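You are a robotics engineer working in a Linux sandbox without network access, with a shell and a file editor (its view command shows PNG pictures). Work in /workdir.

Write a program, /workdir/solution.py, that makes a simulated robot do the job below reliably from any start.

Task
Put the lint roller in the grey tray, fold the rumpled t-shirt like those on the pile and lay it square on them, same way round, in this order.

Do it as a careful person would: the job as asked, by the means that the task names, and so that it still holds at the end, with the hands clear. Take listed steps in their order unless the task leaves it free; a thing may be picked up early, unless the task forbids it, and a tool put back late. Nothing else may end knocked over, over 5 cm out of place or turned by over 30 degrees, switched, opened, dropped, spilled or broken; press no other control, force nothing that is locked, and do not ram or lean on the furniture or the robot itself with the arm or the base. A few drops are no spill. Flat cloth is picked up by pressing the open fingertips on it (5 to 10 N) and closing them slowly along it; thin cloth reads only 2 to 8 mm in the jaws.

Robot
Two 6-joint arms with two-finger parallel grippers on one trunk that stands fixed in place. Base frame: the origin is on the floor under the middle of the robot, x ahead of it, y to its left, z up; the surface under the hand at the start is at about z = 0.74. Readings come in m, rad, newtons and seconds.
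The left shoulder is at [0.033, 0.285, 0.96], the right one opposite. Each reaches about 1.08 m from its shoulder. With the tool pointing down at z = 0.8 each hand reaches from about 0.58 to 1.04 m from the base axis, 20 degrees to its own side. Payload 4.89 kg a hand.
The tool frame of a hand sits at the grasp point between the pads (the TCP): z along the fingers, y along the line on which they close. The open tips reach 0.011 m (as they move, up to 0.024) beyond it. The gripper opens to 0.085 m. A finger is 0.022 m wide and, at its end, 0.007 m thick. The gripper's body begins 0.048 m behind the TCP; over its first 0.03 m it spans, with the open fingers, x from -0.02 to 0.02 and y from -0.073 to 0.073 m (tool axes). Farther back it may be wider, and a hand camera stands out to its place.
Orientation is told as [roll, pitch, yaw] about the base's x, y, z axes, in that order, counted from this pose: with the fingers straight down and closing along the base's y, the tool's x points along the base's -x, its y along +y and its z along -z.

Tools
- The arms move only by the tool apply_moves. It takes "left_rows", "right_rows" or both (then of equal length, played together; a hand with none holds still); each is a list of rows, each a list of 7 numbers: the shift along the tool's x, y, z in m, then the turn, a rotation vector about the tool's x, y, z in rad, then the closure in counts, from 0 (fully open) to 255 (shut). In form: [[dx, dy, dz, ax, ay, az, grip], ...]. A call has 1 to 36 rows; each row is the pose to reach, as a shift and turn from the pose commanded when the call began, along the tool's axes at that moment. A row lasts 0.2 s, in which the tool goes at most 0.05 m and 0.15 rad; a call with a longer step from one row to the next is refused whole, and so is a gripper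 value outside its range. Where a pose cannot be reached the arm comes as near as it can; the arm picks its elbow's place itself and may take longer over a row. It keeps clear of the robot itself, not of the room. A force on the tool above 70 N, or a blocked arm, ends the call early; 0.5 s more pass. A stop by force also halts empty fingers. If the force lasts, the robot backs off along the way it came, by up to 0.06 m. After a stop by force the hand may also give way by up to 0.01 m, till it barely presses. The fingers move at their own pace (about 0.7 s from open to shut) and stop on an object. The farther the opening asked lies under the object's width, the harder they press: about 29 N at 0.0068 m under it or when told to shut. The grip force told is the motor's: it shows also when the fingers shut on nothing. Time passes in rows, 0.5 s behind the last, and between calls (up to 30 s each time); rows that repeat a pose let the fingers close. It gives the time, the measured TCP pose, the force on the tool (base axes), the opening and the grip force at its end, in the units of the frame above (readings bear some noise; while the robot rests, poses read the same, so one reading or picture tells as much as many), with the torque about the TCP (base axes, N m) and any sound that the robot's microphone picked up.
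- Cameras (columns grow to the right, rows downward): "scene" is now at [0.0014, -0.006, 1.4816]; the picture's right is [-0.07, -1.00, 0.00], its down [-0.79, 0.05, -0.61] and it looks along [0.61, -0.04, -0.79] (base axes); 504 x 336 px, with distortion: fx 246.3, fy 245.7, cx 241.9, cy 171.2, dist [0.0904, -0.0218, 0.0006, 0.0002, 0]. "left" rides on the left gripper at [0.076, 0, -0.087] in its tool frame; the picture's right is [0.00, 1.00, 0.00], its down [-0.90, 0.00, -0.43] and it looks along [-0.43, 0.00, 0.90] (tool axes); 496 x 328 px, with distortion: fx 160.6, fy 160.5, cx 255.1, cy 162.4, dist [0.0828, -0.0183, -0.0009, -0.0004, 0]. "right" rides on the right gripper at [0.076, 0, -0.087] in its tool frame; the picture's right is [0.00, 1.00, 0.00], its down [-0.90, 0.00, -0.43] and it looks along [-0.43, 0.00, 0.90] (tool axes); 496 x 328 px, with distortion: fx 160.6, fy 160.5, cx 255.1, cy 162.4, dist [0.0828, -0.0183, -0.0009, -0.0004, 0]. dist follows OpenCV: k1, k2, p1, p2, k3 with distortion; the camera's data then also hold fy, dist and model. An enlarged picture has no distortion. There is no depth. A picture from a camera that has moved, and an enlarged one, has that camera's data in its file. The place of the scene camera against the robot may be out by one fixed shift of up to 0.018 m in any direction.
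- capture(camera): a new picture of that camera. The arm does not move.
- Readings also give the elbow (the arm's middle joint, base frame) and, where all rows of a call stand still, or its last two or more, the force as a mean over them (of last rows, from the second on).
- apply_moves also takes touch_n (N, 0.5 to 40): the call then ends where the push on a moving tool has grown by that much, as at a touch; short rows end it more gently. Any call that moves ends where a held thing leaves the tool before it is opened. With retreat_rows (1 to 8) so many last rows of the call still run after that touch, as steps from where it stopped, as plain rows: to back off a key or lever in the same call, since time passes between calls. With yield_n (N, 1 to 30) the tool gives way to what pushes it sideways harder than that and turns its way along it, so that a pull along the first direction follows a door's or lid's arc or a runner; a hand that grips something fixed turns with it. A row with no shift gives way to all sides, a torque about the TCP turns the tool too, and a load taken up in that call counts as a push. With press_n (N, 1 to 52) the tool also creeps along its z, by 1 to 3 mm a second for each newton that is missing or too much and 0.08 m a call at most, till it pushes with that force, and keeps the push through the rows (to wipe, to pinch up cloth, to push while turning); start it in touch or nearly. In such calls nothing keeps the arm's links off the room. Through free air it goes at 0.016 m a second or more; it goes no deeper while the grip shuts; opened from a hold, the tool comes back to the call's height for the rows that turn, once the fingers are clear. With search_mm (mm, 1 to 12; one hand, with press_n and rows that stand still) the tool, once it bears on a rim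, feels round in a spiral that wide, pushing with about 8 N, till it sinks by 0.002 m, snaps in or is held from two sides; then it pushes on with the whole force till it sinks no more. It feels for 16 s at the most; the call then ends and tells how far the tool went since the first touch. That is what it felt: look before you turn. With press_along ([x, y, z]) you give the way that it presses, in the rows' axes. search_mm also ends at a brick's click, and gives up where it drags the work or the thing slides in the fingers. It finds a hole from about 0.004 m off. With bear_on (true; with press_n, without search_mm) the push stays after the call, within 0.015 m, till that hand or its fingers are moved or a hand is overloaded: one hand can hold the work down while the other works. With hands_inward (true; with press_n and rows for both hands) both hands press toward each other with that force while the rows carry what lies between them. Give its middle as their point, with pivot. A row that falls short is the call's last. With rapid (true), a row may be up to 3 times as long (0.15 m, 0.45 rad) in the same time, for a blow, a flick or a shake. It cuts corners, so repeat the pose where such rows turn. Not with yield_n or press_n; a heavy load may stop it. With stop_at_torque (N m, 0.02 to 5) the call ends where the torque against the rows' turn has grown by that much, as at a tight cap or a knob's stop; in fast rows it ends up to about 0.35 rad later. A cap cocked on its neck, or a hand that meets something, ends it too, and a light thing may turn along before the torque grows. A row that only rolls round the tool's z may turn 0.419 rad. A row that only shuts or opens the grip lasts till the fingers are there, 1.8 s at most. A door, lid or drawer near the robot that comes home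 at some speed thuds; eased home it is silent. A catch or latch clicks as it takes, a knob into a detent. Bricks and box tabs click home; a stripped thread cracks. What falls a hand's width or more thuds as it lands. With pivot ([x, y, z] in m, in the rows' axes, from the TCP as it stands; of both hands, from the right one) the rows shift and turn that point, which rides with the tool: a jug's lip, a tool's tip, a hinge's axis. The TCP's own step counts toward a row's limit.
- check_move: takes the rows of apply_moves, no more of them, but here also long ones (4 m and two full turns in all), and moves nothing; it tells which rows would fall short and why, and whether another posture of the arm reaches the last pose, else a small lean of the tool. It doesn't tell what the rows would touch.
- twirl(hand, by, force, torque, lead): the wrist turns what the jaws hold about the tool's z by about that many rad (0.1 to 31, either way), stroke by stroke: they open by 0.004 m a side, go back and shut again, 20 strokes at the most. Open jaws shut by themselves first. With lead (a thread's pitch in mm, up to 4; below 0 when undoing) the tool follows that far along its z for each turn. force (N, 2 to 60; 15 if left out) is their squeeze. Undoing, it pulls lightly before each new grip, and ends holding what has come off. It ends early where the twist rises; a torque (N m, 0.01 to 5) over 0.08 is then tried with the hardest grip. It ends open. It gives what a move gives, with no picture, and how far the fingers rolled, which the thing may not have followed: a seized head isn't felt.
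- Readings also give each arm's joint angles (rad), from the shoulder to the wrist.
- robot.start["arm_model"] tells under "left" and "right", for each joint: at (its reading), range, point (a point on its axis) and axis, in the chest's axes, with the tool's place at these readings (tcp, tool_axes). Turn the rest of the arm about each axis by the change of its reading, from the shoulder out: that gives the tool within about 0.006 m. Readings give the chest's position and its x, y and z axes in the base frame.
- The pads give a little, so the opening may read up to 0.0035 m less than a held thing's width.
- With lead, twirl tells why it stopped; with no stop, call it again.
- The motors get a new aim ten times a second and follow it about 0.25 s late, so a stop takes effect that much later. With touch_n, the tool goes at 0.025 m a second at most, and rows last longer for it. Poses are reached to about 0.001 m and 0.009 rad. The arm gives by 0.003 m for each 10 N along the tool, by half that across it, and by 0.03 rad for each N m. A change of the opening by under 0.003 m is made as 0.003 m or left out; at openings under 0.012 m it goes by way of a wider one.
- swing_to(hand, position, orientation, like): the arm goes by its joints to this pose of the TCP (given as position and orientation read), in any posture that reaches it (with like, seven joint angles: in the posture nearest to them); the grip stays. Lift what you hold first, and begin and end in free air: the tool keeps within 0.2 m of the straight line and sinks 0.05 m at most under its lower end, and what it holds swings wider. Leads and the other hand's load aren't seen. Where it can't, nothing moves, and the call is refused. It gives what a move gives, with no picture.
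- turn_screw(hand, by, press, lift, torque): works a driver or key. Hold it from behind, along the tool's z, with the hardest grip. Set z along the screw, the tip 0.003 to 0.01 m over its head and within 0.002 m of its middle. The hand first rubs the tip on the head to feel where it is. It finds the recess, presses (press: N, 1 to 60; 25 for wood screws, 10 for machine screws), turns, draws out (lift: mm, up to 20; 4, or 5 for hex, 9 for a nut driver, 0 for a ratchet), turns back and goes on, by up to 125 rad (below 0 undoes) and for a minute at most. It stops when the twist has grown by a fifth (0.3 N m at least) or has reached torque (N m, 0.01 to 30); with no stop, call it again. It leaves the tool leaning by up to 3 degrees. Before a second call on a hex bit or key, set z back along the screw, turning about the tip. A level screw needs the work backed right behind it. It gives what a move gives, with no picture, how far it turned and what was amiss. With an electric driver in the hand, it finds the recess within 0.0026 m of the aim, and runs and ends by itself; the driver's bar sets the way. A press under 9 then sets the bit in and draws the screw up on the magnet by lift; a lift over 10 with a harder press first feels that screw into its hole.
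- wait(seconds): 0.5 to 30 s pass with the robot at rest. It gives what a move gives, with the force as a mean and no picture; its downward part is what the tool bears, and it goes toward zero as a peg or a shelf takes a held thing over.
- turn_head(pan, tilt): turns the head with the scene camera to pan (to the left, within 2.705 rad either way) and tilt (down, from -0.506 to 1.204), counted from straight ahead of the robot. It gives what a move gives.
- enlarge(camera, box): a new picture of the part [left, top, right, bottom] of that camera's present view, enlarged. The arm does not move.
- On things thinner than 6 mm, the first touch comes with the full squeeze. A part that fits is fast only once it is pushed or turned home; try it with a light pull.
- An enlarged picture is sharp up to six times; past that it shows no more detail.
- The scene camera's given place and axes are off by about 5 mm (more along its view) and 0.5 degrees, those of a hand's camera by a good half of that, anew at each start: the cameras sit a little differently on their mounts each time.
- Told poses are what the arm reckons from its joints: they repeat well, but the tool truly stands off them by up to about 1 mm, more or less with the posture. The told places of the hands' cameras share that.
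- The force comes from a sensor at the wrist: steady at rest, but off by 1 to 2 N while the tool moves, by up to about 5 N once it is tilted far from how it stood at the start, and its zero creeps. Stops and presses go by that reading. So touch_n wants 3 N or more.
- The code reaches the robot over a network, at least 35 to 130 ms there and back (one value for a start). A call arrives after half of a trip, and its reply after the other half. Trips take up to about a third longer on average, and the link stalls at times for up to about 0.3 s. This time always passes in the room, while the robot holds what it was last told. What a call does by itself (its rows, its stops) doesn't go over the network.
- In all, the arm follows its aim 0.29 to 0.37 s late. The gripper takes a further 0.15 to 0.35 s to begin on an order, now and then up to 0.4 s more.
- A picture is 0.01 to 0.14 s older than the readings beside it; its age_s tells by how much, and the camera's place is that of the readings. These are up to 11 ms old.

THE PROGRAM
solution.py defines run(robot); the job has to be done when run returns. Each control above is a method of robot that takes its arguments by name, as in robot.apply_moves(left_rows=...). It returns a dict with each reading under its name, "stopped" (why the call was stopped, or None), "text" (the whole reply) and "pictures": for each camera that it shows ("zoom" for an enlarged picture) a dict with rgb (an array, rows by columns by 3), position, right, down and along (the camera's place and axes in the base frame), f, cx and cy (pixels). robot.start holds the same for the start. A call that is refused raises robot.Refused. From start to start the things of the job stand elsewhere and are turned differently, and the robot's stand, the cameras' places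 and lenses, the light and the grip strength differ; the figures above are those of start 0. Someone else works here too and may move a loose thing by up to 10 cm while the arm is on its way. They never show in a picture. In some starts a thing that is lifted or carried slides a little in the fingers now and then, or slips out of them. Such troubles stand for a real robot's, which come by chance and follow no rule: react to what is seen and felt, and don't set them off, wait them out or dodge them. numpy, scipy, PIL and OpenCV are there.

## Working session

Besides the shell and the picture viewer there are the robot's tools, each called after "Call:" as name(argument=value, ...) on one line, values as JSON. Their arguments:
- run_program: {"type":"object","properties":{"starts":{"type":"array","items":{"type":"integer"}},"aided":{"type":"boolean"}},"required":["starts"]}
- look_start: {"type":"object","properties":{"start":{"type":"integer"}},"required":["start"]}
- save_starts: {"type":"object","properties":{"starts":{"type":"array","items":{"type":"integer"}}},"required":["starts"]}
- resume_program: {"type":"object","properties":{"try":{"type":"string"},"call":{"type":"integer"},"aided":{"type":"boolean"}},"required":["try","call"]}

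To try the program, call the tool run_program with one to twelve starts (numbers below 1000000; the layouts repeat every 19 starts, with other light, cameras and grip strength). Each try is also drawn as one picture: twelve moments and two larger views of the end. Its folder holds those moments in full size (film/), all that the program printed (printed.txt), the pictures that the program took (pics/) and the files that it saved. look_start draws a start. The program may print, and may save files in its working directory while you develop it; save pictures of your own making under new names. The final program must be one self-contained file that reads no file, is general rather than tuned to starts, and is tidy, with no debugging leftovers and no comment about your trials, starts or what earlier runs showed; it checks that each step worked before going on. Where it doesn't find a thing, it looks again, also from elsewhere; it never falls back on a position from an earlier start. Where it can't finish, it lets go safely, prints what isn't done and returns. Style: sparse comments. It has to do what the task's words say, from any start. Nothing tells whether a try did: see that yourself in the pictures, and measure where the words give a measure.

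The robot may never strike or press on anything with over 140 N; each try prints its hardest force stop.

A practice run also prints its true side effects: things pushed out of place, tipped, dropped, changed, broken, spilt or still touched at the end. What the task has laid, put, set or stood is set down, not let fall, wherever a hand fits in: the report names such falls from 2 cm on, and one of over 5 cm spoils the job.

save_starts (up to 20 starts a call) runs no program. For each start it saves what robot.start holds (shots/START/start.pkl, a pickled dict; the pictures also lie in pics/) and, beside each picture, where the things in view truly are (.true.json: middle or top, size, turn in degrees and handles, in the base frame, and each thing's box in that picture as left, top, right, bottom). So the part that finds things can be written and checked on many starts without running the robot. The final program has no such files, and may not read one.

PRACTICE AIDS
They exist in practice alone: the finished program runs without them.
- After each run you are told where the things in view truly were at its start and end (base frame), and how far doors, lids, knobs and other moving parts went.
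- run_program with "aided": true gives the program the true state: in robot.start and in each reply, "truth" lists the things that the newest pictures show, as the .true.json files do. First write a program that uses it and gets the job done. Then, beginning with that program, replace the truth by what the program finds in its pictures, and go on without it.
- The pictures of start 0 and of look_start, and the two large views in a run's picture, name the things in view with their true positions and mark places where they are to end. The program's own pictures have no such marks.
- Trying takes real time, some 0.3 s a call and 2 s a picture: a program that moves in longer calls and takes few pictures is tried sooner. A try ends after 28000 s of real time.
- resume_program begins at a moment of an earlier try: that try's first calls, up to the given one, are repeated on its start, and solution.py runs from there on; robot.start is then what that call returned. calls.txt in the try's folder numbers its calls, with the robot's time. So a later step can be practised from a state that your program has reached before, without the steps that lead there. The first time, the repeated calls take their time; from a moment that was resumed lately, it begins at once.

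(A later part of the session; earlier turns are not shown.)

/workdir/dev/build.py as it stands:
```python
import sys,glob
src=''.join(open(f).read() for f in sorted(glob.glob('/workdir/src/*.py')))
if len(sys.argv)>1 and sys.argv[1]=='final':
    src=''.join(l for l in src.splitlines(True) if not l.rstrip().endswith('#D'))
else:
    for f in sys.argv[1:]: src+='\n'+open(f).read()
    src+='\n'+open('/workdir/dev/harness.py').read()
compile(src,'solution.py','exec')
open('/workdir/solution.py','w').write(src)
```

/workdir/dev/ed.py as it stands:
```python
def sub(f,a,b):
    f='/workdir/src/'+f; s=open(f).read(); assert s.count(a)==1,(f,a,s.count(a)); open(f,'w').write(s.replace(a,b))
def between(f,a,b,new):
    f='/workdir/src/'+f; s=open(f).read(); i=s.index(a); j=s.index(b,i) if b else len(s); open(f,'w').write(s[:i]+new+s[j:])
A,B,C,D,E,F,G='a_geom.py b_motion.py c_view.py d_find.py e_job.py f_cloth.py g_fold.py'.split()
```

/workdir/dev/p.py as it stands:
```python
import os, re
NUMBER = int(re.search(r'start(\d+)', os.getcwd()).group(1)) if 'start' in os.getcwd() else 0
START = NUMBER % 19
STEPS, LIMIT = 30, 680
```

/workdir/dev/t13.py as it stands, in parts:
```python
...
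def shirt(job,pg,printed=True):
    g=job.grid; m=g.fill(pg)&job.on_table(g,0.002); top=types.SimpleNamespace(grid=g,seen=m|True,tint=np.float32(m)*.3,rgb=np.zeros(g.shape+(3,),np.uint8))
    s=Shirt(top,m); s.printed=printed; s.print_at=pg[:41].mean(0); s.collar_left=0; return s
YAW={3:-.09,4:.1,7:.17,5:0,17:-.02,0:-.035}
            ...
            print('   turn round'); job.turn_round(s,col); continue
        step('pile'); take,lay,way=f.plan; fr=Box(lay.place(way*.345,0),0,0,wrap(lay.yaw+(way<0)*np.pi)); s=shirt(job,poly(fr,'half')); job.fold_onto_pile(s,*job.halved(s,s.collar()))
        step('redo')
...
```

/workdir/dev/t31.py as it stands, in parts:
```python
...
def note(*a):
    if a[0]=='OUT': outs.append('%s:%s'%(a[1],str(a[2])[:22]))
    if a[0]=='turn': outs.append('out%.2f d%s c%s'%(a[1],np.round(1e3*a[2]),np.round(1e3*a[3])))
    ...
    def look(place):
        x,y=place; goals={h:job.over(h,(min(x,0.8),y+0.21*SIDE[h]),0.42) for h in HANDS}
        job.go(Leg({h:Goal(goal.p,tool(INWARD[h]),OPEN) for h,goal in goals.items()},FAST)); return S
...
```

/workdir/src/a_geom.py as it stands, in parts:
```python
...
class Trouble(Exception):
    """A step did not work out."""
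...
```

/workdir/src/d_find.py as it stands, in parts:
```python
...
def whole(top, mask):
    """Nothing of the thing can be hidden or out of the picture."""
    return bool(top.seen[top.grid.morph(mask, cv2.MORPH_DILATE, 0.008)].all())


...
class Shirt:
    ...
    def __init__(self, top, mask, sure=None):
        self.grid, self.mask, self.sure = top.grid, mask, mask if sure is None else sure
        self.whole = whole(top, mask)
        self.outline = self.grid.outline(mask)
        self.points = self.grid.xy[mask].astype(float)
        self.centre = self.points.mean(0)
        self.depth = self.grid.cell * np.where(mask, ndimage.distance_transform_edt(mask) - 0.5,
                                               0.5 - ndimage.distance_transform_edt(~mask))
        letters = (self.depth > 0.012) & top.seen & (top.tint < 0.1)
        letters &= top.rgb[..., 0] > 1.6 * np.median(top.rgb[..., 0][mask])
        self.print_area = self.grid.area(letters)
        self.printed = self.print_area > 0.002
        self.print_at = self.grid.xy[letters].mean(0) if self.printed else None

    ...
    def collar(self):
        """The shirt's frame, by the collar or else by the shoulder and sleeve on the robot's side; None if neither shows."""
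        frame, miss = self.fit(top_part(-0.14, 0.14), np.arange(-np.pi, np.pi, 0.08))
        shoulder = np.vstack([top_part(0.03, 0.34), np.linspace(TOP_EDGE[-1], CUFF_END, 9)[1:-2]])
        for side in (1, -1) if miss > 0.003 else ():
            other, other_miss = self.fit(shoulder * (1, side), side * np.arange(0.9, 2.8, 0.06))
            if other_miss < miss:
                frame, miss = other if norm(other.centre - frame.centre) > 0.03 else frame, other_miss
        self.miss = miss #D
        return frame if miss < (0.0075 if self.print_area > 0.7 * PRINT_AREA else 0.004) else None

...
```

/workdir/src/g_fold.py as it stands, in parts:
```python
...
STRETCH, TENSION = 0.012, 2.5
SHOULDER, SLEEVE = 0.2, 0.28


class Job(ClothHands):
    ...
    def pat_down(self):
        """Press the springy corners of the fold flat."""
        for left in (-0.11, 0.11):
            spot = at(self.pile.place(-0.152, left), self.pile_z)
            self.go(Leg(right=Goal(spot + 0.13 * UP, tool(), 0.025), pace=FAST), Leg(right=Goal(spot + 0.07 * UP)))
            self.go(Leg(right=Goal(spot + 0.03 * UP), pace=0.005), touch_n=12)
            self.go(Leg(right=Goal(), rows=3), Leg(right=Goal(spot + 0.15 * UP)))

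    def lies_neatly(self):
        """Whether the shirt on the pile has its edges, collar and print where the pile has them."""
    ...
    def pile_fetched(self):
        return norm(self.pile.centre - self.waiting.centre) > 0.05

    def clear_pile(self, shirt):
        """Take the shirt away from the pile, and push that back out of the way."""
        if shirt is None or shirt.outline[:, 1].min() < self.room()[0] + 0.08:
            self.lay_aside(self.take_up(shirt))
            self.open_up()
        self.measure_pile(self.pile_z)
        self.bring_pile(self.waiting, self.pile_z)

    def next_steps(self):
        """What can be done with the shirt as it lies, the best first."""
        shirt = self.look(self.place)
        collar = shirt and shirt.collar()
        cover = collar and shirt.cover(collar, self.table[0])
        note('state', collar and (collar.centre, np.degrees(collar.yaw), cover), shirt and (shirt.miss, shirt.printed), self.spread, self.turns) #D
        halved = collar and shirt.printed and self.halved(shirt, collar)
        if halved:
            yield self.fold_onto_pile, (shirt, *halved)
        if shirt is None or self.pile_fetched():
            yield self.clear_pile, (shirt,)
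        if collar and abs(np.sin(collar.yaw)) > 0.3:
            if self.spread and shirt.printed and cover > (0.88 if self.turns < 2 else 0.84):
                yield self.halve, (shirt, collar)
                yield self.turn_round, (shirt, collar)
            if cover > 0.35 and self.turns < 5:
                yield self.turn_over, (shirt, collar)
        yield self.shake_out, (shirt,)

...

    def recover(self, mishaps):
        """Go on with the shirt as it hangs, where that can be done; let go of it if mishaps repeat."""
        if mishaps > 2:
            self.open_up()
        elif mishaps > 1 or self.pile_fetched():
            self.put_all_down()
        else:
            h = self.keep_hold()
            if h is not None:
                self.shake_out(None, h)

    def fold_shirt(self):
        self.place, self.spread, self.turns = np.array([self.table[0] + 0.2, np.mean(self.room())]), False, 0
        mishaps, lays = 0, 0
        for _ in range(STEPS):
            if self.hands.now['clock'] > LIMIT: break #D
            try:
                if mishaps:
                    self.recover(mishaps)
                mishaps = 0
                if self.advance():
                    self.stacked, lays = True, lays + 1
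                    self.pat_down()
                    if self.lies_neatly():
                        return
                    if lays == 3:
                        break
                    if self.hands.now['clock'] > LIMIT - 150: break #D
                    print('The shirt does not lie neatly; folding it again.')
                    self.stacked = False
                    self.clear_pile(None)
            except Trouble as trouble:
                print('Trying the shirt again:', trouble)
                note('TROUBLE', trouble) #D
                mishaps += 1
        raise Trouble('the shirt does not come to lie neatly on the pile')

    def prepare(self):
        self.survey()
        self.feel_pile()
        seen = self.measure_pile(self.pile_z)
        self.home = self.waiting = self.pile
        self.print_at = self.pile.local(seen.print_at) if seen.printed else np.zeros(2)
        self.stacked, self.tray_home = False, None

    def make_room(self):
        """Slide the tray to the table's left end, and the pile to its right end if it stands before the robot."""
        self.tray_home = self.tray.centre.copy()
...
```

```bash
cd /workdir && sed -i 's/job.fold_onto_pile(s,\*job.halved(s,s.collar()))/job.fold_onto_pile(s,*job.halved(s,s.collar())); job.pat_down()/; s/s=Shirt(top,m); s.printed=printed; s.print_at=pg\[:41\].mean(0);/s=Shirt(top,m); s.collar=lambda c=s.collar: (setattr(s,"printed",False),c(),setattr(s,"printed",printed))[1]; s.printed=printed; s.print_at=pg[:41].mean(0);/' dev/t13.py && (python3 dev/t13.py 9 2 1 6 > /tmp/a.txt & TWO=1 python3 dev/t13.py 9 2 1 15 > /tmp/b.txt; wait); cat /tmp/a.txt /tmp/b.txt | grep -v "^# push\|^# goal" | cut -c1-190
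```

```text
===== 9 -1
   first: line [0.81 0.37] sleeve [0.37 0.39] near 0.37
   open: out 0.28 collar [ 0.68 -0.01] room [-0.01  0.86] cover 1.0
# halve [array([0.44270041, 0.30113197]), array([0.84053923, 0.34265627])] -84.041 [0.65  0.375] -90.0 1.0
   pile [0. 0.]
clock 224 134 [('room', 8), ('shake', 124), ('turn', 25), ('halve', 20), ('pile', 37), ('redo', 0), ('home', 9)] cpu 3.2
===== 9 1
   first: line [0.81 0.37] sleeve [0.45 0.13] near 0.37
   open: out 0.28 collar [0.64 0.68] room [-0.01  0.86] cover 1.0
# halve [array([0.47541326, 0.32658907]), array([0.87336177, 0.36704872])] -84.195 [0.65  0.046] -90.0 -1.0
   pile [0. 0.]
clock 223 134 [('room', 8), ('shake', 124), ('turn', 26), ('halve', 19), ('pile', 37), ('redo', 0), ('home', 9)] cpu 3.1
===== 2 -1
   first: line [0.86 0.32] sleeve [0.42 0.35] near 0.42
   open: out 0.28 collar [ 0.71 -0.06] room [-0.06  0.81] cover 1.0
# halve [array([0.47345508, 0.2521876 ]), array([0.87150594, 0.29162755])] -84.341 [0.7   0.325] -90.0 1.0
   pile [0. 0.]
clock 224 134 [('room', 8), ('shake', 125), ('turn', 25), ('halve', 20), ('pile', 37), ('redo', 0), ('home', 9)] cpu 3.2
===== 2 1
   first: line [0.86 0.32] sleeve [0.49 0.08] near 0.42
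   open: out 0.28 collar [0.69 0.63] room [-0.06  0.81] cover 1.0
# halve [array([0.5255258 , 0.27674408]), array([0.92357536, 0.31619721])] -84.34 [0.7   0.056] -90.0 -1.0
   CLEAR halve -0.006 [0.92 0.32 0.95] [0.53 0.28 0.95]
   pile [0. 0.]
clock 225 134 [('room', 8), ('shake', 125), ('turn', 26), ('halve', 20), ('pile', 37), ('redo', 0), ('home', 9)] cpu 3.1
===== 1 -1
   first: line [ 1.01 -0.12] sleeve [0.59 0.02] near 0.57
   open: out 0.28 collar [ 0.82 -0.46] room [-0.55  0.26] cover 1.0
   turn round
===== 1 1
   first: line [ 1.01 -0.12] sleeve [ 0.59 -0.26] near 0.57
   open: out 0.28 collar [0.78 0.24] room [-0.55  0.26] cover 1.0
# halve [array([ 0.59626888, -0.09669657]), array([ 0.97626881, -0.09645992])] 90.036 [0.775 0.215] -90.0 1.0
   pile [0. 0.]
clock 246 140 [('room', 0), ('shake', 127), ('turn', 27), ('halve', 25), ('pile', 55), ('redo', 0), ('home', 13)] cpu 4.7
===== 6 -1
   first: line [0.82 0.  ] sleeve [0.4  0.14] near 0.22
   open: out 0.28 collar [ 0.62 -0.37] room [-0.41  0.41] cover 1.0
# halve [array([ 0.41772803, -0.03413202]), array([ 0.81772616, -0.03290775])] -89.825 [0.6   0.247] -90.0 1.0
   pile [0. 0.]
clock 228 134 [('room', 0), ('shake', 125), ('turn', 26), ('halve', 19), ('pile', 47), ('redo', 0), ('home', 11)] cpu 3.1
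===== 6 1
   first: line [0.82 0.  ] sleeve [ 0.4  -0.14] near 0.22
   open: out 0.28 collar [0.62 0.37] room [-0.41  0.41] cover 1.0
# halve [array([0.41718119, 0.03285538]), array([0.81717894, 0.03419517])] -89.808 [0.575 0.026] -90.0 -1.0
   pile [0. 0.]
clock 230 134 [('room', 0), ('shake', 125), ('turn', 26), ('halve', 20), ('pile', 47), ('redo', 0), ('home', 12)] cpu 3.0
===== 9 -1
   first: line [0.81 0.37] sleeve [0.37 0.39] near 0.37
   open: out 0.28 collar [ 0.68 -0.01] room [-0.01  0.86] cover 1.0
# halve [array([0.44270041, 0.30113197]), array([0.84053923, 0.34265627])] -84.041 [0.65  0.375] -90.0 1.0
   pile [0. 0.]
clock 248 151 [('room', 8), ('shake', 124), ('turn', 25), ('turn2', 24), ('halve', 20), ('pile', 37), ('redo', 0), ('home', 9)] cpu 3.4
===== 9 1
   first: line [0.81 0.37] sleeve [0.45 0.13] near 0.37
   open: out 0.28 collar [0.64 0.68] room [-0.01  0.86] cover 1.0
# halve [array([0.47541326, 0.32658907]), array([0.87336177, 0.36704872])] -84.195 [0.65  0.046] -90.0 -1.0
   pile [0. 0.]
clock 247 151 [('room', 8), ('shake', 124), ('turn', 25), ('turn2', 25), ('halve', 19), ('pile', 37), ('redo', 0), ('home', 9)] cpu 3.3
===== 2 -1
   first: line [0.86 0.32] sleeve [0.42 0.35] near 0.42
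   open: out 0.28 collar [ 0.71 -0.06] room [-0.06  0.81] cover 1.0
# halve [array([0.47345508, 0.2521876 ]), array([0.87150594, 0.29162755])] -84.341 [0.7   0.325] -90.0 1.0
   pile [0. 0.]
clock 248 151 [('room', 8), ('shake', 125), ('turn', 25), ('turn2', 24), ('halve', 20), ('pile', 37), ('redo', 0), ('home', 9)] cpu 3.5
===== 2 1
   first: line [0.86 0.32] sleeve [0.49 0.08] near 0.42
   open: out 0.28 collar [0.69 0.63] room [-0.06  0.81] cover 1.0
# halve [array([0.5255258 , 0.27674408]), array([0.92357536, 0.31619721])] -84.34 [0.7   0.056] -90.0 -1.0
   CLEAR halve -0.006 [0.92 0.32 0.95] [0.53 0.28 0.95]
   pile [0. 0.]
clock 248 151 [('room', 8), ('shake', 125), ('turn', 25), ('turn2', 25), ('halve', 20), ('pile', 37), ('redo', 0), ('home', 9)] cpu 3.5
===== 1 -1
   first: line [ 1.01 -0.12] sleeve [0.59 0.02] near 0.57
   open: out 0.2 collar [ 0.83 -0.44] room [-0.55  0.26] cover 1.0
   turn round
===== 1 1
   first: line [ 1.01 -0.12] sleeve [ 0.59 -0.26] near 0.57
   open: out 0.25 collar [0.81 0.23] room [-0.55  0.26] cover 1.0
# halve [array([ 0.613     , -0.10471369]), array([ 1.013     , -0.10471369])] 90.0 [0.75  0.215] -90.0 1.0
   pile [0. 0.]
clock 270 157 [('room', 0), ('shake', 127), ('turn', 26), ('turn2', 25), ('halve', 25), ('pile', 55), ('redo', 0), ('home', 13)] cpu 5.2
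===== 15 -1
   first: line [0.95 0.15] sleeve [0.53 0.26] near 0.47
   open: out 0.28 collar [ 0.77 -0.21] room [-0.23  0.56] cover 1.0
# halve [array([0.567     , 0.12426299]), array([0.967     , 0.12426299])] -90.0 [0.75  0.305] -90.0 1.0
   pile [0. 0.]
clock 253 151 [('room', 0), ('shake', 127), ('turn', 26), ('turn2', 25), ('halve', 19), ('pile', 46), ('redo', 0), ('home', 10)] cpu 3.6
===== 15 1
   first: line [0.95 0.15] sleeve [ 0.54 -0.01] near 0.47
   open: out 0.28 collar [0.78 0.49] room [-0.23  0.56] cover 1.0
# halve [array([0.57738763, 0.14793657]), array([0.97738497, 0.14647785])] -90.209 [0.75  0.176] -90.0 -1.0
   CLEAR halve -0.005 [0.95 0.42 1.16] [0.54 0.41 1.15]
   pile [0. 0.]
clock 265 156 [('room', 0), ('shake', 127), ('turn', 25), ('turn2', 25), ('halve', 21), ('pile', 48), ('redo', 0), ('home', 19)] cpu 3.9
```

```bash
cd /workdir && cat > /tmp/e4.py <<'EOF'
exec(open('/workdir/dev/ed.py').read())
sub(D,"        self.miss = miss #D\n","        self.miss = miss\n")
sub(D,"        self.whole = whole(top, mask)\n","        self.whole, self.miss, self.collar_left = whole(top, mask), np.inf, 0.0\n")
sub(G,"SHOULDER, SLEEVE = 0.2, 0.28\n","SHOULDER, SLEEVE = 0.2, 0.28\nSTEPS, PATIENCE = 60, 900\n")
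between(G,"    def next_steps(self):","    def recover(self",'''    def time_left(self):
        return PATIENCE - self.hands.now['clock']

    def next_steps(self):
        """What can be done with the shirt as it lies, the best first."""
        shirt = self.look(self.place)
        collar = shirt and shirt.collar()
        cover = collar and shirt.cover(collar, self.table[0])
        note('state', collar and (collar.centre, np.degrees(collar.yaw), cover), shirt and (1000 * shirt.miss, shirt.printed), self.spread, self.turns) #D
        sideways = collar and abs(np.sin(collar.yaw)) > 0.3
        halved = collar and shirt.printed and self.halved(shirt, collar)
        flat = (sideways and self.spread and shirt.printed and cover > (0.88 if self.turns < 2 else 0.84)
                and (shirt.miss < 0.0052 or self.turns > 3))
        if halved:
            yield self.fold_onto_pile, (shirt, *halved)
        if shirt is None or self.pile_fetched():
            yield self.clear_pile, (shirt,)
        if flat:
            yield self.halve, (shirt, collar)
        if self.time_left() > 0:
            if flat:
                yield self.turn_round, (shirt, collar)
            if sideways and cover > 0.35 and self.turns < 5:
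                yield self.turn_over, (shirt, collar)
            yield self.shake_out, (shirt,)

    def advance(self):
        """Do the best step that can be begun, and return it."""
        for step, arguments in self.next_steps():
            try:
                step(*arguments)
                return step
            except OutOfReach as trouble:
                note('OUT', step.__name__, trouble) #D
                continue
        return None

''')
between(G,"        mishaps, lays = 0, 0","    def prepare(self",'''        mishaps = 0
        for _ in range(STEPS):
            try:
                if mishaps:
                    self.recover(mishaps)
                mishaps = 0
                step = self.advance()
                if step == self.fold_onto_pile:
                    self.stacked = True
                    self.pat_down()
                    if self.lies_neatly():
                        return
                    if self.time_left() < 150:
                        break
                    print('The shirt does not lie neatly; folding it again.')
                    self.stacked = False
                    self.clear_pile(None)
                elif step is None and self.time_left() <= 0:
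                    break
            except Trouble as trouble:
                print('Trying the shirt again:', trouble)
                note('TROUBLE', trouble) #D
                mishaps += 1
                if self.time_left() < -100:
                    break
        raise Trouble('the shirt does not come to lie neatly on the pile')

''')
EOF
python3 /tmp/e4.py; sed -i 's/^STEPS, LIMIT = 30, 680/PATIENCE = 600/' dev/p.py; python3 dev/t31.py '578|576/2[04]|579/(124|96)' | cut -c1-150; python3 dev/t13.py 3 | cut -c1-200; python3 dev/build.py dev/p.py && cp -r src old/src_023
```

```text
576/209 turn0.28 W -> halve
576/248 turn0.28 W -> turn_over out0.20 d[ -7. -12.] c[ 67. -27.] x0.86
578/94 shake W -> turn_over out0.20 d[-8.  2.] c[ -5. -16.] x0.91
578/115 turn0.2 W -> turn_over out0.28 d[-0.  1.] c[55. -1.] x0.91
578/133 turn0.28 W -> halve
578/158 halve W -> fold_onto_pile
579/96 shake W -> turn_over out0.28 d[-12.  -6.] c[-16.  15.] x0.84
579/124 turn0.28 W -> shake_out x0.81
===== 3 -1
   first: line [0.97 0.05] sleeve [0.55 0.19] near 0.37
   open: out 0.28 collar [ 0.7  -0.31] room [-0.33  0.46] cover 1.0
# halve [array([0.497     , 0.03026299]), array([0.897     , 0.03026299])] -90.0 [0.65  0.305] -90.0 1.0
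# goal [ 0.652 -0.242] 0.32
# push 0.238 -0.09 0.0 0.085
# push 0.238 0.09 0.0 0.085
   pile [0. 0.]
clock 226 134 [('room', 0), ('shake', 124), ('turn', 26), ('halve', 19), ('pile', 46), ('redo', 0), ('home', 11)] cpu 2.9
===== 3 1
   first: line [0.97 0.05] sleeve [ 0.55 -0.09] near 0.37
   open: out 0.28 collar [0.72 0.39] room [-0.33  0.46] cover 1.0
# halve [array([0.51673107, 0.05169412]), array([0.91673041, 0.05096863])] 89.896 [0.65  0.305] -90.0 1.0
# goal [ 0.652 -0.242] 0.32
# push 0.238 -0.09 0.0 0.085
# push 0.238 0.09 0.0 0.085
   pile [0. 0.]
clock 231 135 [('room', 0), ('shake', 124), ('turn', 26), ('halve', 25), ('pile', 46), ('redo', 0), ('home', 11)] cpu 3.0
```

```bash
cd /workdir && sed -i 's/(0.0075 if self.print_area/(0.0085 if self.print_area/' src/d_find.py && python3 dev/t25.py runs/022_start574 runs/022_start582 runs/022_start586 2>&1 | cut -c1-200 | tail -12; python3 dev/build.py dev/p.py && rm -rf old/src_023 && cp -r src old/src_023; python3 -m pyflakes solution.py 2>&1 | head
```

```text
runs/022_start582 # laid [-0.001 -0.000] 0.351 0.285 -0.046 edges [-0.000 0.006] proud 0.006 0.011 collar 0.002 print [-0.031 0.034] 72.12
# true None None
# laid [-0.001 -0.   ] 0.351 0.285 -0.035 edges [0.    0.006] proud 0.006 0.011 collar 0.002 print [-0.031  0.034] 72.28
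True
runs/022_start586 # laid [-0.008 0.003] 0.351 0.275 -1.149 edges [0.010 0.007] proud 0.006 0.018 collar -0.003 print [-0.023 0.041] 71.24
# true None None
# laid [-0.008  0.003] 0.351 0.275 -1.166 edges [0.01  0.007] proud 0.006 0.018 collar -0.002 print [-0.022  0.041] 70.92
True
runs/022_start586 # laid [-0.008 0.002] 0.351 0.275 -0.985 edges [0.011 0.006] proud 0.006 0.018 collar -0.003 print [-0.022 0.041] 71.4
# true None None
# laid [-0.008  0.003] 0.351 0.275 -0.963 edges [0.01  0.007] proud 0.006 0.018 collar -0.001 print [-0.022  0.041] 70.0
True
python3.13: No module named pyflakes
```

Call:
run_program(starts=[1008,1009,1010,1011,1012,1013,1014,1015,1016,1017,1018,1019], aided=false)

```text
start 1008: the program ran to its end; ended at 682 s after 381 calls; force stops 0; side effects: none; picture: runs/023_start1008/film.png
truly, at the start (base frame, m): lint roller middle [0.811, -0.42, 0.766], turned 7.0 degrees; grey tray top [0.785, 0.15, 0.744], turned 0.0 degrees; blue work t-shirt middle [0.728, -0.141, 0.781], its own corners (two of the hem, then the upper outer ends) [[0.601, -0.076, 0.742], [0.731, -0.123, 0.741], [0.63, -0.203, 0.743], [0.673, -0.052, 0.741]], the middle of its top edge [0.865, -0.174, 0.749], 13% lying open; grey tray middle [0.785, 0.15, 0.755], turned 0.0 degrees
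truly, at the end (base frame, m): lint roller middle [0.781, 0.145, 0.77], turned 0.0 degrees; grey tray top [0.785, 0.148, 0.744], turned 0.0 degrees; blue work t-shirt middle [0.936, -0.074, 0.751], its own corners (two of the hem, then the upper outer ends) [[1.024, -0.501, 0.748], [0.673, -0.229, 0.742], [1.012, 0.207, 0.753], [0.757, -0.051, 0.746]], the middle of its top edge [1.034, 0.18, 0.756], 45% lying open
Trying the shirt again: stopped in row 1 (right hand): the held thing left the tool; the commanded pose is now the measured one
Trying the shirt again: stopped in row 10 (left hand): the held thing left the tool; the commanded pose is now the measured one
Not done: the shirt is not folded on the pile (the shirt does not come to lie neatly on the pile)

start 1009: the program ran to its end; ended at 744 s after 405 calls; force stops 0; side effects: none; picture: runs/023_start1009/film.png
truly, at the start (base frame, m): lint roller middle [0.65, 0.101, 0.766], turned -21.0 degrees; grey tray top [0.635, 0.7, 0.744], turned 0.0 degrees; blue work t-shirt middle [0.643, 0.406, 0.781], its own corners (two of the hem, then the upper outer ends) [[0.533, 0.496, 0.742], [0.65, 0.423, 0.741], [0.535, 0.366, 0.743], [0.608, 0.504, 0.741]], the middle of its top edge [0.77, 0.346, 0.749], 13% lying open; grey tray middle [0.635, 0.7, 0.755], turned 0.0 degrees; folded blue t-shirt middle [0.672, -0.167, 0.769], turned -88.0 degrees; folded blue t-shirt middle [0.689, -0.162, 0.749], turned -91.0 degrees
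truly, at the end (base frame, m): lint roller middle [0.639, 0.686, 0.77], turned 0.0 degrees; grey tray top [0.635, 0.69, 0.744], turned 0.0 degrees; blue work t-shirt middle [0.752, 0.242, 0.747], its own corners (two of the hem, then the upper outer ends) [[0.463, 0.41, 0.747], [0.772, 0.63, 0.748], [0.611, 0.18, 0.741], [0.663, -0.011, 0.767]], the middle of its top edge [0.922, -0.021, 0.749], 56% lying open
Trying the shirt again: stopped in row 1 (right hand): the held thing left the tool; the commanded pose is now the measured one
Trying the shirt again: stopped in row 15 (right hand): the held thing left the tool; the commanded pose is now the measured one
Not done: the shirt is not folded on the pile (the shirt does not come to lie neatly on the pile)
Not done: the pile is not back in its place (the pile is not in sight)

start 1010: the program ran to its end; ended at 588 s after 351 calls; force stops 0; side effects: none; picture: runs/023_start1010/film.png
truly, at the start (base frame, m): lint roller middle [0.685, -0.221, 0.766], turned 8.0 degrees; grey tray top [0.585, 0.35, 0.744], turned 0.0 degrees; blue work t-shirt middle [0.539, 0.032, 0.781], its own corners (two of the hem, then the upper outer ends) [[0.415, 0.104, 0.742], [0.543, 0.05, 0.741], [0.439, -0.025, 0.743], [0.488, 0.124, 0.741]], the middle of its top edge [0.674, -0.006, 0.749], 13% lying open; folded blue t-shirt middle [0.652, -0.481, 0.769], turned -95.0 degrees; grey tray middle [0.585, 0.35, 0.755], turned 0.0 degrees; folded blue t-shirt middle [0.668, -0.484, 0.749], turned -98.0 degrees
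truly, at the end (base frame, m): lint roller middle [0.574, 0.348, 0.77], turned 0.0 degrees; grey tray top [0.584, 0.354, 0.744], turned 0.0 degrees; blue work t-shirt middle [0.623, -0.492, 0.791], its own corners (two of the hem, then the upper outer ends) [[0.785, -0.477, 0.784], [0.772, -0.565, 0.781], [0.672, -0.442, 0.78], [0.647, -0.557, 0.796]], the middle of its top edge [0.791, -0.503, 0.786], 27% lying open; folded blue t-shirt middle [0.641, -0.484, 0.769], turned -95.0 degrees; grey tray middle [0.584, 0.354, 0.755], turned 0.0 degrees; folded blue t-shirt middle [0.658, -0.491, 0.749], turned -96.0 degrees
Trying the lint roller again: the lint roller is no longer there

start 1011: the program ran to its end; ended at 676 s after 391 calls; force stops 0; side effects: none; picture: runs/023_start1011/film.png
truly, at the start (base frame, m): lint roller middle [0.682, -0.289, 0.766], turned -171.0 degrees; grey tray top [0.535, 0.3, 0.744], turned 0.0 degrees; blue work t-shirt middle [0.546, -0.004, 0.781], its own corners (two of the hem, then the upper outer ends) [[0.41, 0.041, 0.742], [0.546, 0.015, 0.741], [0.459, -0.08, 0.743], [0.477, 0.076, 0.741]], the middle of its top edge [0.686, -0.014, 0.749], 13% lying open; grey tray middle [0.535, 0.3, 0.755], turned 0.0 degrees; folded blue t-shirt middle [0.551, -0.543, 0.769], turned -84.0 degrees; folded blue t-shirt middle [0.566, -0.531, 0.749], turned -86.0 degrees
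truly, at the end (base frame, m): lint roller middle [0.527, 0.299, 0.77], turned -179.0 degrees; grey tray top [0.537, 0.304, 0.744], turned 0.0 degrees; blue work t-shirt middle [0.785, -0.015, 0.746], its own corners (two of the hem, then the upper outer ends) [[0.931, 0.408, 0.752], [0.648, 0.07, 0.747], [0.926, -0.386, 0.753], [0.477, 0.121, 0.745]], the middle of its top edge [0.629, -0.227, 0.742], 64% lying open; folded blue t-shirt middle [0.551, -0.543, 0.769], turned -84.0 degrees; folded blue t-shirt middle [0.566, -0.531, 0.749], turned -86.0 degrees; grey tray middle [0.537, 0.304, 0.755], turned 0.0 degrees
Trying the shirt again: stopped in row 9 (left hand): the held thing left the tool; the commanded pose is now the measured one
Not done: the shirt is not folded on the pile (the shirt does not come to lie neatly on the pile)

start 1012: the program ran to its end; ended at 696 s after 410 calls; force stops 0; side effects: none; picture: runs/023_start1012/film.png
truly, at the start (base frame, m): lint roller middle [0.789, -0.331, 0.766], turned -22.0 degrees; grey tray top [0.635, 0.2, 0.744], turned 0.0 degrees; blue work t-shirt middle [0.665, -0.124, 0.781], its own corners (two of the hem, then the upper outer ends) [[0.56, -0.028, 0.742], [0.673, -0.108, 0.741], [0.555, -0.159, 0.743], [0.635, -0.024, 0.741]], the middle of its top edge [0.789, -0.191, 0.749], 13% lying open; grey tray middle [0.635, 0.2, 0.755], turned 0.0 degrees; folded blue t-shirt middle [0.734, -0.635, 0.769], turned -90.0 degrees; folded blue t-shirt middle [0.751, -0.632, 0.749], turned -93.0 degrees
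truly, at the end (base frame, m): lint roller middle [0.634, 0.191, 0.77], turned 0.0 degrees; grey tray top [0.635, 0.196, 0.744], turned 0.0 degrees; blue work t-shirt middle [0.838, -0.075, 0.746], its own corners (two of the hem, then the upper outer ends) [[0.694, -0.156, 0.755], [1.003, -0.483, 0.748], [0.537, -0.214, 0.745], [0.964, 0.307, 0.745]], the middle of its top edge [0.682, 0.123, 0.742], 60% lying open
Trying the shirt again: stopped in row 12 (left hand): the held thing left the tool; the commanded pose is now the measured one
Trying the shirt again: stopped in row 16 (right hand): the held thing left the tool; the commanded pose is now the measured one
Trying the shirt again: stopped in row 16 (right hand): the held thing left the tool; the commanded pose is now the measured one
Not done: the shirt is not folded on the pile (the shirt does not come to lie neatly on the pile)

start 1013: the program ran to its end; ended at 647 s after 388 calls; force stops 15, the hardest at 82 N; side effects: none; picture: runs/023_start1013/film.png
truly, at the start (base frame, m): lint roller middle [0.5, -0.269, 0.766], turned 17.0 degrees; grey tray top [0.435, 0.3, 0.744], turned 0.0 degrees; blue work t-shirt middle [0.417, 0.005, 0.781], its own corners (two of the hem, then the upper outer ends) [[0.275, -0.008, 0.742], [0.41, 0.022, 0.741], [0.369, -0.099, 0.743], [0.322, 0.051, 0.741]], the middle of its top edge [0.549, 0.053, 0.749], 13% lying open; grey tray middle [0.435, 0.3, 0.755], turned 0.0 degrees; folded blue t-shirt middle [0.456, -0.548, 0.769], turned -83.0 degrees; folded blue t-shirt middle [0.471, -0.535, 0.749], turned -86.0 degrees
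truly, at the end (base frame, m): lint roller middle [0.426, 0.284, 0.77], turned 1.0 degrees; grey tray top [0.435, 0.293, 0.744], turned 0.0 degrees; blue work t-shirt middle [0.662, -0.034, 0.746], its own corners (two of the hem, then the upper outer ends) [[0.814, 0.364, 0.75], [0.537, 0.043, 0.746], [0.797, -0.329, 0.744], [0.374, 0.102, 0.746]], the middle of its top edge [0.489, -0.226, 0.746], 63% lying open; folded blue t-shirt middle [0.456, -0.548, 0.769], turned -83.0 degrees; folded blue t-shirt middle [0.471, -0.535, 0.749], turned -86.0 degrees; grey tray middle [0.435, 0.293, 0.755], turned 0.0 degrees
fter the stop); the commanded pose is now the measured one
Trying the shirt again: stopped in row 5 (left hand): the force on the tool passed its limit at 82 N (the readings are from after the stop); the commanded pose is now the measured one
Trying the shirt again: stopped in row 6 (right hand): the force on the tool passed its limit at 70 N (the readings are from after the stop); the commanded pose is now the measured one
Trying the shirt again: stopped in row 6 (right hand): the force on the tool passed its limit at 78 N (the readings are from after the stop); the commanded pose is now the measured one
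Trying the shirt again: stopped in row 7 (left hand): the held thing left the tool; the commanded pose is now the measured one
Trying the shirt again: stopped in row 6 (right hand): the force on the tool passed its limit at 80 N (the readings are from after the stop); the commanded pose is now the measured one
Trying the shirt again: stopped in row 5 (right hand): the force on the tool passed its limit at 70 N (the readings are from after the stop); the commanded pose is now the measured one
Trying the shirt again: stopped in row 6 (left hand): the force on the tool passed its limit at 75 N (the readings are from after the stop); the commanded pose is now the measured one
Trying the shirt again: stopped in row 6 (right hand): the force on the tool passed its limit at 74 N (the readings are from after the stop); the commanded pose is now the measured one
Trying the shirt again: stopped in row 5 (right hand): the force on the tool passed its limit at 70 N (the readings are from after the stop); the commanded pose is now the measured one
Trying the shirt again: stopped in row 6 (left hand): the force on the tool passed its limit at 75 N (the readings are from after the stop); the commanded pose is now the measured one
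Trying the shirt again: stopped in row 1 (left hand): the force on the tool passed its limit at 70 N (the readings are from after the stop); the commanded pose is now the measured one
Trying the shirt again: stopped in row 6 (right hand): the force on the tool passed its limit at 78 N (the readings are from after the stop); the commanded pose is now the measured one
Trying the shirt again: stopped in row 5 (right hand): the force on the tool passed its limit at 70 N (the readings are from after the stop); the commanded pose is now the measured one
Not done: the shirt is not folded on the pile (the shirt does not come to lie neatly on the pile)

start 1014: the program ran to its end; ended at 315 s after 193 calls; force stops 0; side effects: none; picture: runs/023_start1014/film.png
truly, at the start (base frame, m): lint roller middle [0.594, -0.213, 0.766], turned -22.0 degrees; grey tray top [0.585, 0.35, 0.744], turned 0.0 degrees; blue work t-shirt middle [0.568, 0.07, 0.781], its own corners (two of the hem, then the upper outer ends) [[0.441, 0.136, 0.742], [0.571, 0.088, 0.741], [0.47, 0.009, 0.743], [0.513, 0.16, 0.741]], the middle of its top edge [0.705, 0.038, 0.749], 13% lying open; grey tray middle [0.585, 0.35, 0.755], turned 0.0 degrees
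truly, at the end (base frame, m): lint roller middle [0.585, 0.35, 0.77], turned 0.0 degrees; grey tray top [0.584, 0.353, 0.744], turned 0.0 degrees; blue work t-shirt middle [0.671, -0.493, 0.79], its own corners (two of the hem, then the upper outer ends) [[0.821, -0.401, 0.781], [0.843, -0.493, 0.781], [0.721, -0.456, 0.78], [0.695, -0.534, 0.791]], the middle of its top edge [0.838, -0.457, 0.784], 28% lying open; grey tray middle [0.584, 0.353, 0.755], turned 0.0 degrees; folded blue t-shirt middle [0.684, -0.483, 0.769], turned -80.0 degrees

start 1015: the program ran to its end; ended at 314 s after 186 calls; force stops 0; side effects: none; picture: runs/023_start1015/film.png
truly, at the start (base frame, m): lint roller middle [0.515, -0.277, 0.766], turned 6.0 degrees; grey tray top [0.485, 0.25, 0.744], turned 0.0 degrees; blue work t-shirt middle [0.498, -0.065, 0.781], its own corners (two of the hem, then the upper outer ends) [[0.356, -0.074, 0.742], [0.491, -0.048, 0.741], [0.446, -0.168, 0.743], [0.404, -0.017, 0.741]], the middle of its top edge [0.632, -0.021, 0.749], 13% lying open; grey tray middle [0.485, 0.25, 0.755], turned 0.0 degrees; folded blue t-shirt middle [0.52, -0.586, 0.769], turned -94.0 degrees; folded blue t-shirt middle [0.536, -0.588, 0.749], turned -96.0 degrees
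truly, at the end (base frame, m): lint roller middle [0.485, 0.234, 0.77], turned 0.0 degrees; grey tray top [0.486, 0.243, 0.744], turned 0.0 degrees; blue work t-shirt middle [0.488, -0.598, 0.79], its own corners (two of the hem, then the upper outer ends) [[0.656, -0.549, 0.781], [0.639, -0.625, 0.781], [0.529, -0.557, 0.78], [0.525, -0.637, 0.795]], the middle of its top edge [0.67, -0.612, 0.792], 28% lying open; folded blue t-shirt middle [0.511, -0.589, 0.769], turned -94.0 degrees; folded blue t-shirt middle [0.529, -0.594, 0.749], turned -95.0 degrees; grey tray middle [0.486, 0.243, 0.755], turned 0.0 degrees

start 1016: the program ran to its end; ended at 655 s after 399 calls; force stops 0; side effects: none; picture: runs/023_start1016/film.png
truly, at the start (base frame, m): lint roller middle [0.542, 0.239, 0.766], turned -5.0 degrees; grey tray top [0.585, 0.75, 0.744], turned 0.0 degrees; blue work t-shirt middle [0.565, 0.439, 0.781], its own corners (two of the hem, then the upper outer ends) [[0.425, 0.468, 0.742], [0.563, 0.458, 0.741], [0.488, 0.353, 0.743], [0.488, 0.51, 0.741]], the middle of its top edge [0.705, 0.445, 0.749], 13% lying open; folded blue t-shirt middle [0.645, -0.085, 0.769], turned -88.0 degrees; grey tray middle [0.585, 0.75, 0.755], turned 0.0 degrees; folded blue t-shirt middle [0.662, -0.079, 0.749], turned -91.0 degrees
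truly, at the end (base frame, m): lint roller middle [0.595, 0.728, 0.77], turned 2.0 degrees; grey tray top [0.588, 0.738, 0.744], turned 2.0 degrees; blue work t-shirt middle [0.766, 0.319, 0.744], its own corners (two of the hem, then the upper outer ends) [[0.518, 0.662, 0.742], [0.974, 0.692, 0.745], [0.86, 0.138, 0.748], [0.452, 0.117, 0.741]], the middle of its top edge [0.814, 0.049, 0.764], 84% lying open; grey tray middle [0.588, 0.738, 0.755], turned 2.0 degrees
Trying the shirt again: stopped in row 10 (left hand): the held thing left the tool; the commanded pose is now the measured one
Not done: the shirt is not folded on the pile (the shirt does not come to lie neatly on the pile)
Not done: the pile is not back in its place (the pile is not in sight)

start 1017: the program ran to its end; ended at 642 s after 381 calls; force stops 0; side effects: none; picture: runs/023_start1017/film.png
truly, at the start (base frame, m): lint roller middle [0.508, -0.277, 0.766], turned 20.0 degrees; grey tray top [0.535, 0.3, 0.744], turned 0.0 degrees; blue work t-shirt middle [0.503, 0.024, 0.781], its own corners (two of the hem, then the upper outer ends) [[0.36, 0.024, 0.742], [0.497, 0.042, 0.741], [0.445, -0.076, 0.743], [0.413, 0.078, 0.741]], the middle of its top edge [0.639, 0.059, 0.749], 13% lying open; grey tray middle [0.535, 0.3, 0.755], turned 0.0 degrees; folded blue t-shirt middle [0.572, -0.536, 0.769], turned -88.0 degrees; folded blue t-shirt middle [0.589, -0.53, 0.749], turned -91.0 degrees
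truly, at the end (base frame, m): lint roller middle [0.529, 0.299, 0.77], turned 0.0 degrees; grey tray top [0.534, 0.303, 0.744], turned 0.0 degrees; blue work t-shirt middle [0.554, -0.53, 0.791], its own corners (two of the hem, then the upper outer ends) [[0.683, -0.48, 0.792], [0.706, -0.539, 0.781], [0.605, -0.488, 0.78], [0.571, -0.549, 0.788]], the middle of its top edge [0.724, -0.558, 0.783], 27% lying open; folded blue t-shirt middle [0.57, -0.537, 0.769], turned -88.0 degrees; folded blue t-shirt middle [0.585, -0.535, 0.749], turned -89.0 degrees; grey tray middle [0.534, 0.303, 0.755], turned 0.0 degrees
Trying the shirt again: stopped in row 21 (right hand): the held thing left the tool; the commanded pose is now the measured one
Trying the shirt again: stopped in row 14 (left hand): the held thing left the tool; the commanded pose is now the measured one
Trying the shirt again: stopped in row 1 (right hand): the held thing left the tool; the commanded pose is now the measured one
Not done: the shirt is not folded on the pile (the shirt does not come to lie neatly on the pile)

start 1018: the program ran to its end; ended at 581 s after 341 calls; force stops 0; side effects: none; picture: runs/023_start1018/film.png
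truly, at the start (base frame, m): lint roller middle [0.59, -0.346, 0.766], turned 2.0 degrees; grey tray top [0.635, 0.2, 0.744], turned 0.0 degrees; blue work t-shirt middle [0.575, -0.103, 0.781], its own corners (two of the hem, then the upper outer ends) [[0.437, -0.065, 0.742], [0.574, -0.084, 0.741], [0.492, -0.184, 0.743], [0.502, -0.027, 0.741]], the middle of its top edge [0.715, -0.105, 0.749], 13% lying open; grey tray middle [0.635, 0.2, 0.755], turned 0.0 degrees; folded blue t-shirt middle [0.653, -0.638, 0.769], turned -85.0 degrees; folded blue t-shirt middle [0.668, -0.628, 0.749], turned -88.0 degrees
truly, at the end (base frame, m): lint roller middle [0.632, 0.193, 0.77], turned 0.0 degrees; grey tray top [0.635, 0.2, 0.744], turned 0.0 degrees; blue work t-shirt middle [0.633, -0.646, 0.791], its own corners (two of the hem, then the upper outer ends) [[0.785, -0.573, 0.785], [0.784, -0.682, 0.781], [0.656, -0.6, 0.78], [0.708, -0.525, 0.78]], the middle of its top edge [0.801, -0.651, 0.785], 27% lying open; folded blue t-shirt middle [0.656, -0.642, 0.769], turned -86.0 degrees; folded blue t-shirt middle [0.67, -0.635, 0.749], turned -86.0 degrees
Trying the lint roller again: stopped in row 7 (right hand): the held thing left the tool; the commanded pose is now the measured one

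start 1019: the program ran to its end; ended at 548 s after 319 calls; force stops 0; side effects: none; picture: runs/023_start1019/film.png
truly, at the start (base frame, m): lint roller middle [0.744, -0.318, 0.766], turned -8.0 degrees; grey tray top [0.585, 0.25, 0.744], turned 0.0 degrees; blue work t-shirt middle [0.529, -0.064, 0.781], its own corners (two of the hem, then the upper outer ends) [[0.399, -0.004, 0.742], [0.532, -0.045, 0.741], [0.434, -0.13, 0.743], [0.47, 0.023, 0.741]], the middle of its top edge [0.667, -0.089, 0.749], 13% lying open; grey tray middle [0.585, 0.25, 0.755], turned 0.0 degrees
truly, at the end (base frame, m): lint roller middle [0.578, 0.24, 0.77], turned 0.0 degrees; grey tray top [0.585, 0.247, 0.744], turned 0.0 degrees; blue work t-shirt middle [0.636, -0.599, 0.791], its own corners (two of the hem, then the upper outer ends) [[0.802, -0.561, 0.781], [0.776, -0.609, 0.78], [0.691, -0.547, 0.78], [0.652, -0.609, 0.804]], the middle of its top edge [0.804, -0.601, 0.787], 27% lying open; folded blue t-shirt middle [0.655, -0.592, 0.769], turned -89.0 degrees; folded blue t-shirt middle [0.67, -0.59, 0.749], turned -90.0 degrees
Trying the shirt again: stopped in row 1 (right hand): the held thing left the tool; the commanded pose is now the measured one
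Trying the shirt again: stopped in row 32 (right hand): the held thing left the tool; the commanded pose is now the measured one
```

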